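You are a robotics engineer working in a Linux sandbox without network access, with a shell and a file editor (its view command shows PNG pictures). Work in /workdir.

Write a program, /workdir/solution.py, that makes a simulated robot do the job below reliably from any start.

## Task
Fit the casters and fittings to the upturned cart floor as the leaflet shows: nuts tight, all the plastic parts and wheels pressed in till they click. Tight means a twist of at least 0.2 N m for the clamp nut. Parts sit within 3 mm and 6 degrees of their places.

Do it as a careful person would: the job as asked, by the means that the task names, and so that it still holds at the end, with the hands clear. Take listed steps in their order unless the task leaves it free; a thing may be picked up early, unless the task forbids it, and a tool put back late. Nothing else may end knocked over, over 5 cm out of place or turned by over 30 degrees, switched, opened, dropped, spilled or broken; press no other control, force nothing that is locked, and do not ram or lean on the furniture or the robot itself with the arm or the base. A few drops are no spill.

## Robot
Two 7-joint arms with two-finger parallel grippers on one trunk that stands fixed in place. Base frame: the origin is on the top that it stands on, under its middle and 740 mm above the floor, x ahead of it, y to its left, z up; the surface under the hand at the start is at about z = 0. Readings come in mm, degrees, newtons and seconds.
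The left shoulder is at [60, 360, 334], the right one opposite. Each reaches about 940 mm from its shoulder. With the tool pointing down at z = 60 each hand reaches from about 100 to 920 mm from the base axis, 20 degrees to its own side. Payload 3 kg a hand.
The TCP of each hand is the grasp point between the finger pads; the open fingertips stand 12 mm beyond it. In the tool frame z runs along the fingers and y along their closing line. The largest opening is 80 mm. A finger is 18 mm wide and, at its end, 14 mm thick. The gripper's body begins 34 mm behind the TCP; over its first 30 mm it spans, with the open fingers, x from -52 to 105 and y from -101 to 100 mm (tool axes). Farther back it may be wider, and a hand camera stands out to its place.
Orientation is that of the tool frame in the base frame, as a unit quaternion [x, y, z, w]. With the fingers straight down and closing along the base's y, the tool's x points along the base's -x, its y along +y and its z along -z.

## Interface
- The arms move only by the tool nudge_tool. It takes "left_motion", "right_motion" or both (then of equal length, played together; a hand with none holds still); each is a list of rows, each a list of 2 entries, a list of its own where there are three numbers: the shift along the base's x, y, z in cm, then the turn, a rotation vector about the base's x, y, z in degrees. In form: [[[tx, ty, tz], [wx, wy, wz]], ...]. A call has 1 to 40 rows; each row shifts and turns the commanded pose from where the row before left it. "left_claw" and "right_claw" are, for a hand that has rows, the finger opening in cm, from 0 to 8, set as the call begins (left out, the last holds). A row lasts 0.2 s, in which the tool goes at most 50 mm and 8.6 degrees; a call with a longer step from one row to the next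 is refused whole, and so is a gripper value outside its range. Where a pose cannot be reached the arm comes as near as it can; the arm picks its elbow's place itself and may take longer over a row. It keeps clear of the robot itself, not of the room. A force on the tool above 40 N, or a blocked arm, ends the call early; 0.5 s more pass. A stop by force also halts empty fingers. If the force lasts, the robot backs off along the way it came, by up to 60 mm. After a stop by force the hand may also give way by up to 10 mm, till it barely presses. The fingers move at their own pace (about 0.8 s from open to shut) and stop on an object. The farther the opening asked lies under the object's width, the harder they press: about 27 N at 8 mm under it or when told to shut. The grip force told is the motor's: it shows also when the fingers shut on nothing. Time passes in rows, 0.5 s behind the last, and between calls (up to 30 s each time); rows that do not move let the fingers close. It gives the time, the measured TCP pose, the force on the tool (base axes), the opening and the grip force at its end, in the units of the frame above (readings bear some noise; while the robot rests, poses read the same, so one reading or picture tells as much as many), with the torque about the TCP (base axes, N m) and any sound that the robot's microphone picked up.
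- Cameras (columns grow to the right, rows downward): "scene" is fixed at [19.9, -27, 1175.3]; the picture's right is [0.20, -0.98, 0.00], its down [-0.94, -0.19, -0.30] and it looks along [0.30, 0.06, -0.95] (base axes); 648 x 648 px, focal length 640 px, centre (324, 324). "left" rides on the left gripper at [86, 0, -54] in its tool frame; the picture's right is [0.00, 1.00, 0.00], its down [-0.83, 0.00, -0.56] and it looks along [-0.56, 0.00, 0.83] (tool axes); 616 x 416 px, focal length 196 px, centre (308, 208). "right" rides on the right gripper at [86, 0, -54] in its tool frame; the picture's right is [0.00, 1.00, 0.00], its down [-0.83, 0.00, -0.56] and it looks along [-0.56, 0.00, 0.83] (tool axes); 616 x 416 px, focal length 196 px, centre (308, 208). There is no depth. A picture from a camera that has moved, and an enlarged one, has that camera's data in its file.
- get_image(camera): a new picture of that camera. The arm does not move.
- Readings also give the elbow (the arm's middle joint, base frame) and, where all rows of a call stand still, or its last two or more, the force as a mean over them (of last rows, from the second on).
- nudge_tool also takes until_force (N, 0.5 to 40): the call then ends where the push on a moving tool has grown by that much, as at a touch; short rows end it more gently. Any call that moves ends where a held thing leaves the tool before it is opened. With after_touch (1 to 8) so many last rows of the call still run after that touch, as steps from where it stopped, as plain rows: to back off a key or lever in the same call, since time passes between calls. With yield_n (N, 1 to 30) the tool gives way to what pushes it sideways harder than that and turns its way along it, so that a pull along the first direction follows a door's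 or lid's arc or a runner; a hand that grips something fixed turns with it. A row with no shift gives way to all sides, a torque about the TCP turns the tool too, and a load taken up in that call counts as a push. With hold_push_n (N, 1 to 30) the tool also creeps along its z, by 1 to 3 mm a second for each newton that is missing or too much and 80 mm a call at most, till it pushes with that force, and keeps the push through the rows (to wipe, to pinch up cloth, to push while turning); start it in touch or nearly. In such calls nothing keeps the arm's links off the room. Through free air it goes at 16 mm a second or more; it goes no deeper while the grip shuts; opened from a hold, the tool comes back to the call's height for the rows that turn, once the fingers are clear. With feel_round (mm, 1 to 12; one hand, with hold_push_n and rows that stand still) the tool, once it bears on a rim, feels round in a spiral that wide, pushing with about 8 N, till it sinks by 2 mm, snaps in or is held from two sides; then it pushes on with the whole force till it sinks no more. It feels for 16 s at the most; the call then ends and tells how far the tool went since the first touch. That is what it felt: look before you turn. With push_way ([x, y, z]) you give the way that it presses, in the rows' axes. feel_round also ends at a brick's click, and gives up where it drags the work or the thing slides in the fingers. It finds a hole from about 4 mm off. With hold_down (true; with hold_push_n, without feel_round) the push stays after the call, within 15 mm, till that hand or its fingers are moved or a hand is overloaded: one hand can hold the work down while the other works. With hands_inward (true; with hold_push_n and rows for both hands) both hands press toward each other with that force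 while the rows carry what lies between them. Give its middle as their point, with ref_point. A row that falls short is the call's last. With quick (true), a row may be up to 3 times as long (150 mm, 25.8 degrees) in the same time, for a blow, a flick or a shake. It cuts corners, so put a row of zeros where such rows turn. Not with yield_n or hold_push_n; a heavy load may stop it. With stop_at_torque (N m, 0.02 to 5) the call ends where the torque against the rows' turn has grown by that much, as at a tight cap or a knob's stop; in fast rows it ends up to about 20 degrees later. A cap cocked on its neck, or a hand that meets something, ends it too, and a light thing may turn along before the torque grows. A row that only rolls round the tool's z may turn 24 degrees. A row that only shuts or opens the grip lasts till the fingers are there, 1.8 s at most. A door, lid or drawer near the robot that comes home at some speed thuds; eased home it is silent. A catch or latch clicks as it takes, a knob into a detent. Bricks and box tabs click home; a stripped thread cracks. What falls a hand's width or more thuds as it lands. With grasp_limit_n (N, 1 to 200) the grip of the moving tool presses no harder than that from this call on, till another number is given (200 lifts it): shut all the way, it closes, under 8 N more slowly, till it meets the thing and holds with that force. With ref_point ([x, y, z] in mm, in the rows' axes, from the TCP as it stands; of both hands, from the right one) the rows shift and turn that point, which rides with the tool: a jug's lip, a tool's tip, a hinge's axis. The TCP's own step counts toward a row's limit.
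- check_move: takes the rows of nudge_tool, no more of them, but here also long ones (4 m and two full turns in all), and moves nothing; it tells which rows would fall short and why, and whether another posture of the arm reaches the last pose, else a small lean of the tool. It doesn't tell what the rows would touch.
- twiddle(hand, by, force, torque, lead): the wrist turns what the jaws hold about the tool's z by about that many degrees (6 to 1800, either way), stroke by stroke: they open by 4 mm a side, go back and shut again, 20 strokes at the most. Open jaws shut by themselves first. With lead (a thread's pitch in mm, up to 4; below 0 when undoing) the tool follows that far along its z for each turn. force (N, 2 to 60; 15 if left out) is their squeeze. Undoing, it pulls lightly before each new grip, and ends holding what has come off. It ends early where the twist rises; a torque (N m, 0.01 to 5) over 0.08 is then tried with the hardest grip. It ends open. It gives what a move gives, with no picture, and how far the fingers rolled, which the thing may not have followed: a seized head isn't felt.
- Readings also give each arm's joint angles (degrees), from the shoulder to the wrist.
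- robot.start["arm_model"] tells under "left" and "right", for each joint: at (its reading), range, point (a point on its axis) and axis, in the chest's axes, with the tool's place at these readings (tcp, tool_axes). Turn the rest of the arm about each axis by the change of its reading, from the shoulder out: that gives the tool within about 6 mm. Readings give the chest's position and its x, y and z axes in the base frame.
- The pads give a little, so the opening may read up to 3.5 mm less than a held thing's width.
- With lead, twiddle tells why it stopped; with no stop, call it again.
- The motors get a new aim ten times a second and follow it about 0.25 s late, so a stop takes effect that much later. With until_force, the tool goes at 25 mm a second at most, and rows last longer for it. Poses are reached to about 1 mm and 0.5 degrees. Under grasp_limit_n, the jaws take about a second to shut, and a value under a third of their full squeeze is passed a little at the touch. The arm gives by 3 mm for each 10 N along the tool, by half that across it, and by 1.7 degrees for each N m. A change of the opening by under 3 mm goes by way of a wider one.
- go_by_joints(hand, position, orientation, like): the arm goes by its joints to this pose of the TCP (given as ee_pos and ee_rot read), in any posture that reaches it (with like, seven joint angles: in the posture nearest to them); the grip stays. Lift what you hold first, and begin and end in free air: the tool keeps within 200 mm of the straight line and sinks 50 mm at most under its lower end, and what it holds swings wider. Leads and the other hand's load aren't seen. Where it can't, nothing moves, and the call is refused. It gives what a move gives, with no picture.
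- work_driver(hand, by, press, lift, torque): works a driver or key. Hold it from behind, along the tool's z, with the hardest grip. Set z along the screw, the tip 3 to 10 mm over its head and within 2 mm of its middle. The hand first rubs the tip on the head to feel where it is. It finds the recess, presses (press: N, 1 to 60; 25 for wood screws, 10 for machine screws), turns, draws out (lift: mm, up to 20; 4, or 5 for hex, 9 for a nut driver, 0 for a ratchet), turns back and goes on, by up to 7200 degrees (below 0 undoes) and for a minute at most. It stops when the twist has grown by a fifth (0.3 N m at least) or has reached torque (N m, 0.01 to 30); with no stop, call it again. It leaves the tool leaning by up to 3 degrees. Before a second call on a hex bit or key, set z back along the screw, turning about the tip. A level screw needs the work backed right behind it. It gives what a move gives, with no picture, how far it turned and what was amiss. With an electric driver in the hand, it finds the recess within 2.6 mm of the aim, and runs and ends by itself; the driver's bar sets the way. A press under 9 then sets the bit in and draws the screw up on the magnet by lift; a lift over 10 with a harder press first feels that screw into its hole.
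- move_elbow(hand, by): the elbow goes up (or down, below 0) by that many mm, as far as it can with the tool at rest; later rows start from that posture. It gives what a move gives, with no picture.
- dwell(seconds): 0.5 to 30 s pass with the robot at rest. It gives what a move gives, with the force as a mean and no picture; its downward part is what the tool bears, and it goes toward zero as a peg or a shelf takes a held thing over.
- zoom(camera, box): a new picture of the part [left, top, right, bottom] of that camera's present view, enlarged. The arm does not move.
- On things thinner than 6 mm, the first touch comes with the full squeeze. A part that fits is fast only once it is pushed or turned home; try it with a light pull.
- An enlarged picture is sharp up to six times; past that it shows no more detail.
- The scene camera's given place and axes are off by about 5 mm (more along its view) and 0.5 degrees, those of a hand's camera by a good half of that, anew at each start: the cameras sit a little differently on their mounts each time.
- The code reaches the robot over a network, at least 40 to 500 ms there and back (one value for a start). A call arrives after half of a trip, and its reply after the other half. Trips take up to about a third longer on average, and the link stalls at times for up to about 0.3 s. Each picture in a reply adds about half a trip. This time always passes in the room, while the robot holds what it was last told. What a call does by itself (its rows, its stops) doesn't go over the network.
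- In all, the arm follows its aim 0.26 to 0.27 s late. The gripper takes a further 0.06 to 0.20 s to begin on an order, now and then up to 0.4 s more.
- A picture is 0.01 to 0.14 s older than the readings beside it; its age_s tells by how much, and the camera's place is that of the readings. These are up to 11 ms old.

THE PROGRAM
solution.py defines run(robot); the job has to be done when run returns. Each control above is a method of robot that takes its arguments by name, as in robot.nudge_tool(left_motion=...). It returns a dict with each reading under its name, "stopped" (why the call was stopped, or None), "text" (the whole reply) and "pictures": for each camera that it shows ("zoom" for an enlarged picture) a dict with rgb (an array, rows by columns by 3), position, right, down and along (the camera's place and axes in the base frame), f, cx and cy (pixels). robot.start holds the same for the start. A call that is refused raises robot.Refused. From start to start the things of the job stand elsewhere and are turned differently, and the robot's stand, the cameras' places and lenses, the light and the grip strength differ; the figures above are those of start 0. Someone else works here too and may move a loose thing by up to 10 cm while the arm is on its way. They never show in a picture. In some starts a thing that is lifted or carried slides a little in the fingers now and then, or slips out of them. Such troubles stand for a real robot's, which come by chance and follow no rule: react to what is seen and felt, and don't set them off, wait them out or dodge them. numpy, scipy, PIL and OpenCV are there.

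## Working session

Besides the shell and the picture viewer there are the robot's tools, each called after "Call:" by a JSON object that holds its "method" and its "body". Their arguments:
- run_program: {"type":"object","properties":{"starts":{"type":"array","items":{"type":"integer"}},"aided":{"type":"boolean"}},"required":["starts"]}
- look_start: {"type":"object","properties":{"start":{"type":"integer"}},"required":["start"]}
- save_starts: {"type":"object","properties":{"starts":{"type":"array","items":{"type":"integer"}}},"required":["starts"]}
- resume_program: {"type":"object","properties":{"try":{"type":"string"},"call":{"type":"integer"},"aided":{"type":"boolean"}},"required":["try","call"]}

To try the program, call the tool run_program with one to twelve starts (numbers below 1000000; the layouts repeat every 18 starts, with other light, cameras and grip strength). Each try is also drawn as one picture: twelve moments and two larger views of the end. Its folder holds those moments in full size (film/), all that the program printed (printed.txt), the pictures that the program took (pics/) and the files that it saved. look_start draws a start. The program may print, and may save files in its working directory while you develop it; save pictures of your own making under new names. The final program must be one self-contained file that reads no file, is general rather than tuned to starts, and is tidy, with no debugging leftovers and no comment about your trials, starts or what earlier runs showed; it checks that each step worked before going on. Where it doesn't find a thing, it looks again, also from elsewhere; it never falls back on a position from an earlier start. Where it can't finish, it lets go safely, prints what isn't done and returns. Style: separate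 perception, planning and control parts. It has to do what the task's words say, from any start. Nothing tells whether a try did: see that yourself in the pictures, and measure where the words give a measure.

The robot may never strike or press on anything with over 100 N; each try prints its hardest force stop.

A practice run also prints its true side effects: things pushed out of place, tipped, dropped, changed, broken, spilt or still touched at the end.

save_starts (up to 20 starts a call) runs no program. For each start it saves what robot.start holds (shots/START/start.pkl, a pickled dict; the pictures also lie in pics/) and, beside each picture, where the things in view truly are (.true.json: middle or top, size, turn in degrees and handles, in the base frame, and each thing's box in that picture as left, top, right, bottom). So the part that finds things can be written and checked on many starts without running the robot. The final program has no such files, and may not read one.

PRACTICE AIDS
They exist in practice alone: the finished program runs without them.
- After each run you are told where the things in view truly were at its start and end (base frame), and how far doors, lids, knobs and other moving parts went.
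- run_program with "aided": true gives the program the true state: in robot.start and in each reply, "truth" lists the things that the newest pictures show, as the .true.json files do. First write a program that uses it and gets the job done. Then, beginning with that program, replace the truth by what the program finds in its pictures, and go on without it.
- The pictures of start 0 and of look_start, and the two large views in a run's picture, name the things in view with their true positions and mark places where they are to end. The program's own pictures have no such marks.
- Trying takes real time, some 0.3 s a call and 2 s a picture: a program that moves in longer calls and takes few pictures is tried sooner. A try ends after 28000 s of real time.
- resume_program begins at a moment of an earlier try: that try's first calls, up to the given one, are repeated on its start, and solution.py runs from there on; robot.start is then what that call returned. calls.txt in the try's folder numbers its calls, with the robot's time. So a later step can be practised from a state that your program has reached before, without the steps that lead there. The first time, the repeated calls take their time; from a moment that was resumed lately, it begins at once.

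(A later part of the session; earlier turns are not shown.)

View /workdir/view/a.png

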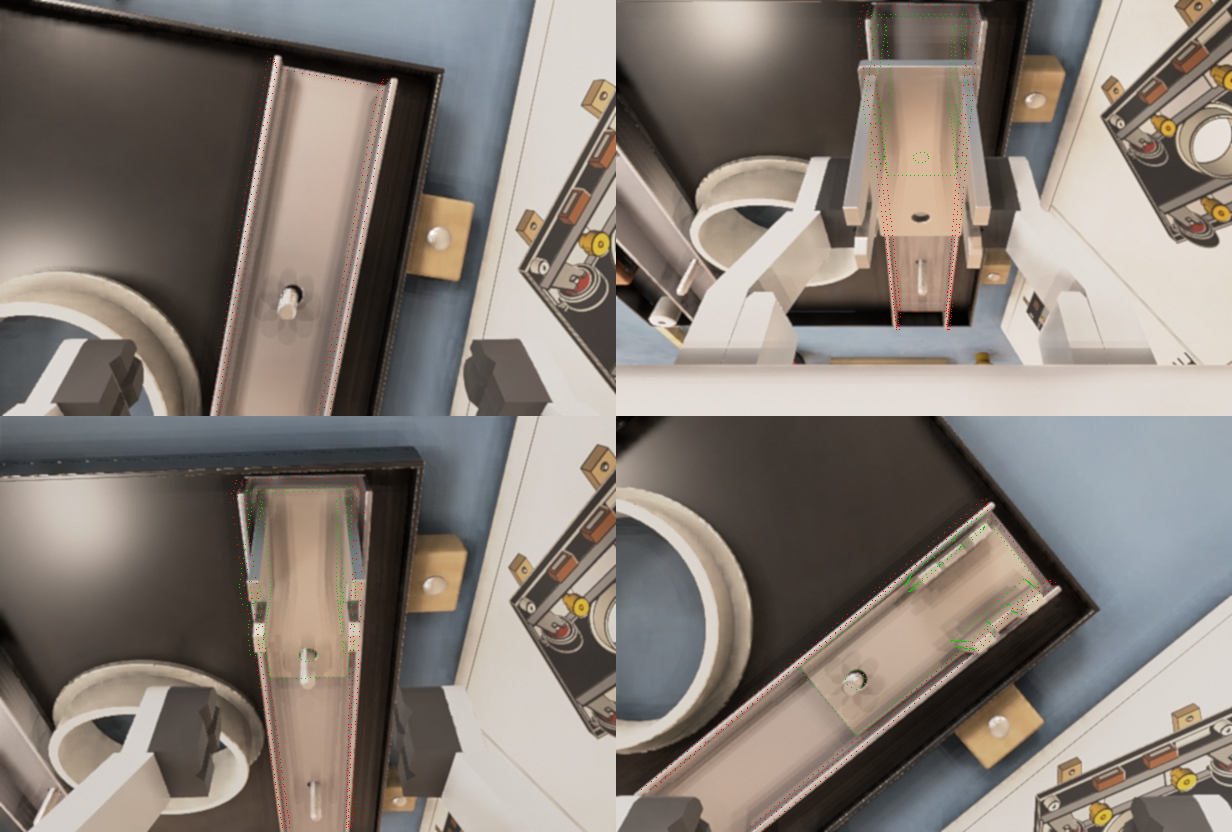

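```bash
cd /workdir; ls; wc -l src/*.py
```

```text
K
L
build.py
dev
lst.py
mont.py
pics
runs
shots
solution.py
src
start0
tile.py
view
  189 src/00_geometry.py
  198 src/10_models.py
  475 src/20_vision.py
  409 src/30_planning.py
  139 src/40_control.py
  394 src/50_job.py
 1804 total
```

```bash
cd /workdir; cat src/00_geometry.py src/10_models.py
```

```text
"""Fits the casters and fittings to the upturned cart floor, in the order of the leaflet.

Sections: geometry and models, perception, planning, control, the job.
Lengths are in mm, angles in degrees; a pose is a 4 x 4 matrix, in the base frame unless said otherwise.
"""
import itertools
from dataclasses import dataclass, field
from functools import cached_property

import cv2
import numpy as np
from scipy import ndimage
from scipy.spatial import ConvexHull
from scipy.spatial.transform import Rotation

# ======================================================================================================
# Geometry
# ======================================================================================================

HANDS = ("left", "right")
UP = np.array([0.0, 0.0, 1.0])
inv = np.linalg.inv
norm = np.linalg.norm


class Trouble(Exception):
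    """A step didn't go as planned."""


def shift(x=0.0, y=0.0, z=0.0):
    pose = np.eye(4)
    pose[:3, 3] = x, y, z
    return pose


def turn(x=0.0, y=0.0, z=0.0):
    """The rotation by the rotation vector (x, y, z)."""
    pose = np.eye(4)
    pose[:3, :3] = cv2.Rodrigues(np.radians([float(x), float(y), float(z)]))[0]
    return pose


def frame(axes, origin):
    """The pose with the given x, y and z axes."""
    pose = shift(*origin)
    pose[:3, :3] = np.transpose(axes)
    return pose


def rotation_of(pose):
    """The rotation vector of a pose."""
    return Rotation.from_matrix(pose[..., :3, :3]).as_rotvec(degrees=True)


def apply(pose, points):
    """The points carried by a pose, or by each of an array of poses."""
    return np.asarray(points, float) @ pose[..., :3, :3].swapaxes(-1, -2) + (
        pose[:3, 3] if pose.ndim == 2 else pose[..., None, :3, 3])


def moved(pose, step, about=None):
    """The pose shifted by step[:3] and turned by step[3:], along and about the outer axes."""
    about = pose[:3, 3] if about is None else about
    return shift(*(about + step[:3])) @ turn(*step[3:6]) @ shift(*-about) @ pose


def step_between(start, end):
    return np.r_[end[:3, 3] - start[:3, 3], rotation_of(end @ inv(start))]


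def unit(vectors):
    return vectors / np.maximum(norm(vectors, axis=-1, keepdims=True), 1e-12)


def heading(vector):
    return np.degrees(np.arctan2(vector[1], vector[0]))


def angle_between(a, b):
    return np.degrees(np.arccos(np.clip(unit(a) @ unit(b), -1, 1)))


def tool_pose(point, yaw=0.0, pitch=0.0):
    """Fingers down. At yaw 0 the camera is on the robot's side; a pitch above 0 raises the camera."""
    return shift(*point) @ turn(z=yaw) @ turn(y=180 + pitch)


def hull(points):
    """The triangles of a convex solid, wound outward."""
    solid = ConvexHull(np.asarray(points, float))
    triangles = solid.points[solid.simplices]
    normals = np.cross(triangles[:, 1] - triangles[:, 0], triangles[:, 2] - triangles[:, 0])
    inward = np.sum(normals * solid.equations[:, :3], axis=1) < 0
    triangles[inward] = triangles[inward][:, ::-1]
    return triangles


def box(xs, ys, zs, bevel=0.0):
    middle = np.mean([xs, ys, zs], axis=1)
    return hull([corner - bevel * np.sign(corner - middle) * (1 - keep)
                 for corner in np.array(list(itertools.product(xs, ys, zs)), float) for keep in np.eye(3)])


def skin(loops):
    """The triangles between successive closed loops of points."""
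    a, d = np.asarray(loops[:-1], float), np.asarray(loops[1:], float)
    b, c = np.roll(a, -1, axis=1), np.roll(d, -1, axis=1)
    triangles = np.concatenate([np.stack([a, b, c], axis=2), np.stack([a, c, d], axis=2)]).reshape(-1, 3, 3)
    return triangles[norm(np.cross(triangles[:, 1] - triangles[:, 0], triangles[:, 2] - triangles[:, 0]), axis=1) > 1e-9]


def circle(radius, z, x=0.0, y=0.0, sides=24):
    angles = np.arange(sides) * 2 * np.pi / sides
    return np.c_[x + radius * np.cos(angles), y + radius * np.sin(angles), np.full(sides, z)]


def rectangle(xs, ys, z):
    return np.array([[xs[0], ys[0], z], [xs[1], ys[0], z], [xs[1], ys[1], z], [xs[0], ys[1], z]], float)


def lathe(profile, x=0.0, y=0.0, sides=24):
    """The solid of revolution of (radius, z) pairs that run outward, upward and back in."""
    return skin([circle(radius, z, x, y, sides) for radius, z in profile])


def extrusion(outline, xs):
    """The prism along x over a counter-clockwise outline of (y, z) pairs."""
    loops = [np.array([(x, y, z) for y, z in outline], float) for x in xs]
    left, ears = list(range(len(outline))), []
    while len(left) > 2:
        for ear in zip(np.roll(left, 1), left, np.roll(left, -1)):
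            corners = loops[0][list(ear)]
            sides = np.cross(np.roll(corners, -1, axis=0) - corners, loops[0][left][:, None] - corners)[..., 0]
            if np.all(sides > -1e-9, axis=1).sum() == 3 and sides[left.index(ear[2]), 0] > 1e-9:
                ears.append(ear)
                left.remove(ear[1])
                break
    return np.concatenate([skin(loops), loops[0][np.array(ears)[:, ::-1]], loops[1][np.array(ears)]])


class Shape:
    """A triangle mesh with points sampled along its edges and along the lines (marks) drawn on it."""

    def __init__(self, *solids, marks=(), spacing=1.5, creases=True):
        self.triangles = np.concatenate(solids)
        self.corners = np.unique(self.triangles.reshape(-1, 3).round(4), axis=0)
        self.middle = (self.corners.min(axis=0) + self.corners.max(axis=0)) / 2
        self.radius = norm(self.corners - self.middle, axis=1).max()
        self.skin = surface(self.triangles, max(3.0, self.radius / 8))
        edges = [(*edge, creases and edge[2] @ edge[3] < 0.62) for solid in solids for edge in self._edges(solid)]
        for loop in marks:
            normal = unit(np.cross(loop[1] - loop[0], loop[2] - loop[1]))
            edges += [(a, b, normal, normal, True) for a, b in zip(loop, np.roll(loop, -1, axis=0))]
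        rows = []
        for a, b, first, second, sharp in edges:
            count = max(1, round(norm(b - a) / spacing))
            rows += [np.r_[a + (b - a) * (i + 0.5) / count, unit(b - a), first, second, sharp] for i in range(count)]
        self.points, self.tangents, self.first, self.second, sharp = np.split(np.array(rows), [3, 6, 9, 12], axis=1)
        self.sharp = sharp[:, 0] > 0

    @staticmethod
    def _edges(solid):
        normals = {}
        for triangle in solid:
            normal = unit(np.cross(triangle[1] - triangle[0], triangle[2] - triangle[0]))
            for ends in itertools.combinations(sorted(map(tuple, triangle.round(4) + 0.0)), 2):
                normals.setdefault(ends, []).append(normal)
        return [(np.array(a), np.array(b), *pair)
                for (a, b), pair in normals.items() if len(pair) == 2 and pair[0] @ pair[1] < 0.9995]


def surface(triangles, spacing):
    """Points all over the triangles."""
    points = []
    for a, b, c in triangles:
        count = int(np.ceil(max(norm(b - a), norm(c - a), norm(c - b)) / spacing * 1.5))
        i, j = np.triu_indices(count + 1)
        points.append(a + np.outer(i / count, b - a) + np.outer(1 - j / count, c - a))
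    points = np.concatenate([triangles.reshape(-1, 3)] + points)
    return points[np.unique(np.round(points / spacing), axis=0, return_index=True)[1]]


def buried(points, triangles):
    """Which of the points lie inside the solid: above them, more faces look up than down."""
    corners = triangles[None] - points[:, None, None]
    ahead = np.roll(corners, -1, axis=2)
    areas = corners[..., 0] * ahead[..., 1] - corners[..., 1] * ahead[..., 0]
    facing = np.all(areas > 0, axis=2) * 1 - np.all(areas < 0, axis=2)
    return np.sum(facing * (facing * np.sum(areas * np.roll(corners[..., 2], 1, axis=2), axis=2) > 0), axis=1) > 0

# ======================================================================================================
# Models of the hand, the work and the parts. A part's frame has z up as the part is fitted.
# ======================================================================================================

ROUND = tuple(range(0, 360, 15))
FINGER_TIP, PAD_HALF_WIDTH, PAD_ROOT = 12.4, 8.7, -5.1
FINGER = np.concatenate([
    hull([(side * x, y, z) for side in (-1, 1) for y in (0, 14.2)
          for x, z in ((PAD_HALF_WIDTH, PAD_ROOT), (PAD_HALF_WIDTH, 10.2), (6.5, FINGER_TIP))]),
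    hull([(side * x, y, z) for side in (-1, 1)
          for x, y, z in ((9, 8, -5), (9, 15, -5), (10.5, 14, -25), (10.5, 26, -25), (10.5, 14, -34), (10.5, 26, -34))])])
FINGER_STRIPE = np.array([(PAD_HALF_WIDTH + 0.1, y, z) for y, z in ((9.2, -5.8), (14.3, -5.8), (14.3, 9.6), (9.2, 9.6))])
STRIPE_MARKS = [Shape(loop[None, :3], marks=[loop], spacing=0.4) for loop in (FINGER_STRIPE, FINGER_STRIPE[::-1] * [1, -1, 1])]
PALM = box((-22, 22), (-101, 101), (-100, -34))
HAND_BODY = np.concatenate([
    PALM, box((-52, 0), (-18, 18), (-100, -45.6)), lathe([(48, -260), (48, -100)], sides=12),
    hull([(x, y, z) for y in (-14, 14) for x, z in ((95.5, -47.5), (109, -68), (91, -100), (22, -100), (22, -70), (76, -60))])])

FLOOR_TOP, FLOOR_UNDERSIDE, RIM_TOP, STUD_TOP = 17.0, 14.0, 27.0, 37.0
FLOOR_XS, FLOOR_YS, HOLE_RADIUS, DOOR_LINE = (-137.1, 110.3), (-140.0, 140.0), 45.7, -118.1
STUDS = [(x, y) for x in (75.0, -75.0) for y in (55.0, -55.0)]
SLOTS = [(DOOR_LINE, y) for y in (36.0, -36.0)]
PIVOT_HOLES = [(DOOR_LINE, y) for y in (120.0, -120.0)]
RAIL_SHEET, FORK_SHEET, FORK_HOLE, FORK_PRONGS, AXLE_HEIGHT = 2.0, 2.5, -31.0, 24.0, 31.5


def floor_plate():
    corners = rectangle(FLOOR_XS, FLOOR_YS, FLOOR_TOP)
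    border = np.concatenate([np.linspace(a, b, 12, endpoint=False) for a, b in zip(corners, np.roll(corners, -1, axis=0))])
    hole = np.roll(circle(HOLE_RADIUS, FLOOR_TOP, sides=48), -30, axis=0)
    return skin([border, hole, hole - 0.8 * UP, hole * [1.2, 1.2, 1] - 0.8 * UP])


FLOOR_MARKS = ([rectangle((x - 3.3, x + 3.3), (y - 11.4, y + 11.4), FLOOR_TOP - 0.3) for x, y in SLOTS]
               + [circle(4.8, FLOOR_TOP - 0.3, x, y) for x, y in PIVOT_HOLES]
               + [rectangle((-124.5, -111.7), (60.6, 105.5), FLOOR_TOP + 0.1)])
FLOOR_FACE = Shape(floor_plate(), *[lathe([(3.15, FLOOR_TOP), (3.15, STUD_TOP - 1.6), (1.6, STUD_TOP), (0, STUD_TOP)], x, y, 16)
                                    for x, y in STUDS], marks=FLOOR_MARKS, creases=False)
FLOOR_RIM = skin([rectangle(np.add(FLOOR_XS, (inset, -inset)), np.add(FLOOR_YS, (inset, -inset)), z)
                  for inset, z in ((0, FLOOR_TOP - 2), (0, RIM_TOP), (2, RIM_TOP), (2, FLOOR_TOP))])


@dataclass
class Hold:
    """A way to pinch a part: across axis, with the pads somewhere on the patch (points of the middle plane)."""
    patch: np.ndarray
    axis: np.ndarray
    width: float
    cost: float = 0.0

    @property
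    def rough(self):
        """Whether it only does for moving the part about, not for fitting it."""
        return self.cost >= 20


def holds_across(yaws, width, along, heights, across=0.0, cost=0.0):
    """Holds that close along the part's y turned by each yaw; the patch spans along and heights."""
    patch = np.array([(x, across, z) for x in np.arange(along[0], along[1] + 0.1, 1.5)
                      for z in np.arange(heights[0], heights[1] + 0.1)])
    return [Hold(apply(turn(z=yaw), patch), turn(z=yaw)[:3, 1], width, cost) for yaw in yaws]


def hold_by_ends(length, radius):
    """A hold along the z of a part, good for moving it while it lies on its side."""
    return [Hold(np.concatenate([circle(radius * share, length / 2, sides=12) for share in (0.3, 0.6, 1)]), UP, length, 20)]


@dataclass(eq=False)
class Kind:
    name: str
    shape: Shape
    colours: tuple
    count: int = 1
    yaws: tuple = (0, 180)                           # the turns about z that leave it alike
    tilts: tuple = ((0, 0, 0),)                      # the ways in which it can lie; it is fitted in the first
    holds: list = field(default_factory=list)
    balance: tuple = (0.0, 0.0, 0.0)                 # the centre of mass
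    reversible: bool = False                         # alike when turned over
    trim: tuple = ()                                 # colours that small pieces of it may have
    details: list = field(default_factory=list)      # shapes of the holes that the main shape leaves out
    raised: float = 0.0                              # the height of its lowest point at rest

    def __post_init__(self):
        self.likes = np.array([turn(z=yaw) @ turn(x=flip) for yaw in self.yaws for flip in (0, 180)[:1 + self.reversible]])
        self.rests = []
        for tilt in self.tilts:
            x, y, _ = apply(turn(*tilt), self.shape.middle)
            self.rests.append(shift(-x, -y, self.raised - apply(turn(*tilt), self.shape.corners)[:, 2].min()) @ turn(*tilt))

    def period(self, rest):
        """The least turn about the vertical after which it looks the same."""
        return next(yaw for yaw in (15, 180, 360)
                    if np.abs(rest @ self.likes - turn(z=yaw) @ rest)[:, :3, :3].max(axis=(1, 2)).min() < 0.01)

    def nearest(self, pose, reference):
        """Of the poses that put the part alike, the one that is turned least from a reference."""
        alike = pose @ self.likes
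        pose = alike[np.sum(alike[:, :3, :3] * reference[:3, :3], axis=(1, 2)).argmax()]
        return pose @ turn(z=rotation_of(inv(pose) @ reference)[2]) if self.yaws == ROUND else pose

    def lie(self, pose):
        """The index of the way of lying that is nearest to a pose."""
        return int(np.argmax([((pose @ self.likes)[:, 2, :3] @ rest[2, :3]).max() for rest in self.rests]))


@dataclass(eq=False)
class Thing:
    kind: Kind
    pose: np.ndarray
    fitted: bool = False

    @property
    def middle(self):
        return apply(self.pose, self.kind.shape.middle)

    @property
    def triangles(self):
        return apply(self.pose, self.kind.shape.triangles)

    def overlaps(self, other):
        """Whether a good share of the smaller of two things lies inside the larger."""
        small, large = sorted((self, other), key=lambda thing: thing.kind.shape.radius)
        if norm(small.middle - large.middle) > small.kind.shape.radius + large.kind.shape.radius:
            return False
        points = small.kind.shape.skin
        return buried(apply(small.pose, points[::1 + len(points) // 150]) + 1.5 * UP, large.triangles).mean() > 0.22


def fork_shape():
    half = [(18, FORK_SHEET), (13, 39.8), (6.4, 39.8), (4.3, 36.5), (4.3, 27.5)]
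    outline = [(FORK_PRONGS + y, z) for y, z in half + [(-y, z) for y, z in half[::-1]]]
    return Shape(box((-17, 17), (-45, 45), (0, FORK_SHEET)), extrusion(outline, (-15, -12)), extrusion(outline, (12, 15)),
                 marks=[circle(3.75, FORK_SHEET + 0.02, 0, FORK_HOLE)], spacing=1.0)


def wheel_shape():
    half = [(0, 16.8), (4, 16.8), (4, 10.7), (17.1, 10.7), (17.1, 10.4), (22.4, 10.4), (24.9, 8)]
    return Shape(lathe([(radius, -z) for radius, z in half] + half[::-1], sides=32), spacing=1.0)


RING = Kind("ring", Shape(lathe([(41, 0), (44.8, 0), (44.8, 8), (50.8, 8), (50.8, 11), (44.8, 11), (44.8, 28), (41, 28),
                                 (41, 0)], sides=48)),
            ("pale",), 1, ROUND, ((0, 0, 0), (180, 0, 0)), holds_across(ROUND, 4, (-6, 6), (13, 28), 43), (0, 0, 13))
CATCH = Kind("door catch", Shape(box((-18.9, 18.9), (-7.8, 7.8), (10, 24.7), 0.55), box((-10.9, 10.9), (-2.75, 2.75), (3, 10)),
                                 box((-9.3, 9.3), (-1.7, 1.7), (0, 3)), box((-14, 14), (-8.2, 8.2), (13.3, 21)), spacing=0.7),
             ("brown",), 2, (0, 180), ((0, 0, 0), (0, 48, 0), (90, 0, 0), (0, 90, 0), (180, 0, 0)),
             holds_across([0], 16, (-12, 12), (11, 24)) + holds_across([90], 38, (-6, 6), (11, 24)) + hold_by_ends(25, 4),
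             (0, 0, 16), trim=("pale",))
BUSH = Kind("pivot bush", Shape(lathe([(0, 0), (3.7, 0), (4.6, 2), (4.6, 10), (8.2, 10), (9, 10.8), (9, 22.8), (8, 23.8), (0, 23.8)]),
                                marks=[circle(3, 23.85)], spacing=0.7),
            ("pale",), 2, ROUND, ((0, 0, 0), (64, 0, 0), (90, 0, 0), (180, 0, 0)),
            holds_across(ROUND[:12], 18, (0, 0), (11, 23)) + hold_by_ends(24, 3.5), (0, 0, 15))
RAIL = Kind("axle rail", Shape(extrusion([(-20, 0), (20, 0), (20, 13.8), (18, 13.8), (18, RAIL_SHEET), (-18, RAIL_SHEET),
                                          (-18, 13.8), (-20, 13.8)], (-134, 134)), spacing=2.5),
            ("pale",), 2, (0, 180), ((0, 0, 0),),
            [hold for x in (0, -25, 25, -40, 40) for hold in holds_across([0], 40, (x - 9, x + 9), (1, 13))
             + holds_across([0, 180], 2, (x - 9, x + 9), (3, 13), 19, cost=10)], (0, 0, 4),
            details=[Shape(lathe([(7, RAIL_SHEET), (3.6, RAIL_SHEET), (3.6, 0), (7, 0)], x, sides=60)) for x in (-55, 55)])
FORK = Kind("caster fork", fork_shape(), ("pale",), 4, (0,), ((0, 0, 0), (0, 87, 0), (0, -87, 0), (-147, 0, 0), (180, 0, 0)),
            holds_across([90], 30, (11, 32), (12, 34))
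            + [hold for x in (-15, 12) for hold in holds_across([0], 33, (x, x + 3), (16, 34), FORK_PRONGS, cost=25)], (0, 11, 10))
NUT = Kind("clamp nut", Shape(lathe([(3.4, 0), (8, 0), (8, 10), (12.9, 10), (12.9, 21.4), (12.6, 21.7), (3.4, 21.7), (3.4, 0)]),
                              spacing=0.7),
           ("yellow",), 4, ROUND, ((0, 0, 0), (64, 0, 0), (90, 0, 0), (180, 0, 0)),
           holds_across(ROUND[:12], 26, (0, 0), (10, 22)) + hold_by_ends(22, 6), (0, 0, 13))
WHEEL = Kind("wheel", wheel_shape(), ("black", "red"), 4, ROUND, ((90, 0, 0), (19, 0, 0), (0, 0, 0)),
             [Hold(np.concatenate([circle(radius, 0, sides=60) for radius in range(10, 23, 2)]), UP, 21)]
             + holds_across(ROUND[:12], 50, (0, 0), (-8, 8), cost=15), reversible=True)
PARTS = (RAIL, RING, FORK, WHEEL, NUT, CATCH, BUSH)

FLOOR = Kind("cart floor", Shape(FLOOR_FACE.triangles, FLOOR_RIM, marks=FLOOR_MARKS, spacing=3, creases=False), ("black",),
             yaws=(0,), raised=FLOOR_TOP - 2)
BATTENS = Kind("battens", Shape(*[box((-163, 137), (y - 15, y + 15), (0, FLOOR_UNDERSIDE)) for y in (-85, 85)], spacing=4),
               ("wood", "pale"))
LEAFLET = Kind("leaflet", Shape(skin([rectangle((z * 0.525, 188 - z * 0.19), (-210, 210), z) for z in np.linspace(0, 262, 27)]),
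                                hull(np.r_[rectangle((1, 187), (-209, 209), 0), rectangle((0, 188), (-210, 210), 0.1)]),
                                spacing=5), ("pale", "black", "yellow", "brown", "red", "wood"), yaws=(0,))
CARTON = Kind("carton", Shape(box((-80, 80), (-110, 110), (0, 110)), spacing=4), ("wood", "brown", "yellow"))
BLOCK = Kind("block", Shape(box((-66.2, 66.2), (-50.1, 50.1), (0, 16)), spacing=2), ("wood",))
STRIPS = Kind("strips", Shape(*[box((x - 4.2, x + 4.2), (-131.6, 131.6), (0, 8)) for x in (-23, 23)], spacing=2),
              ("wood", "pale"))
ARM_FOOT = Kind("arm foot", Shape(lathe([(0, 0), (72, 0), (72, 140), (60, 150), (60, 300), (0, 300)]),
                                  hull([(x, side * y, z) for side in (-1, 1) for z in (0, 20) for x, y in ((25, 75), (-20, 97), (-150, 60))]),
                                  spacing=10), ("pale", "black"))
POST_FOOT = Kind("post", Shape(lathe([(0, 0), (47, 0), (47, 15), (12, 15), (12, 300), (0, 300)]), spacing=10), ("pale", "black"))


FORK_SEATS = [shift(x, y, FLOOR_TOP + RAIL_SHEET) @ turn(z=0 if y > 0 else 180) @ shift(y=-FORK_HOLE) for x, y in STUDS]
SEATS = {                                            # in the floor's frame, in the order of the leaflet
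    RING: [shift(z=FLOOR_TOP - 8)],
    CATCH: [shift(x, y, FLOOR_TOP - 10) @ turn(z=90) for x, y in SLOTS],
    BUSH: [shift(x, y, FLOOR_TOP - 10) for x, y in PIVOT_HOLES],
    RAIL: [shift(x, 0, FLOOR_TOP) @ turn(z=90) for x, _ in STUDS[::2]],
    FORK: FORK_SEATS,
    NUT: [shift(x, y, FLOOR_TOP + RAIL_SHEET + FORK_SHEET) for x, y in STUDS],
    WHEEL: [seat @ shift(0, FORK_PRONGS, AXLE_HEIGHT) @ turn(y=90) for seat in FORK_SEATS]}
```

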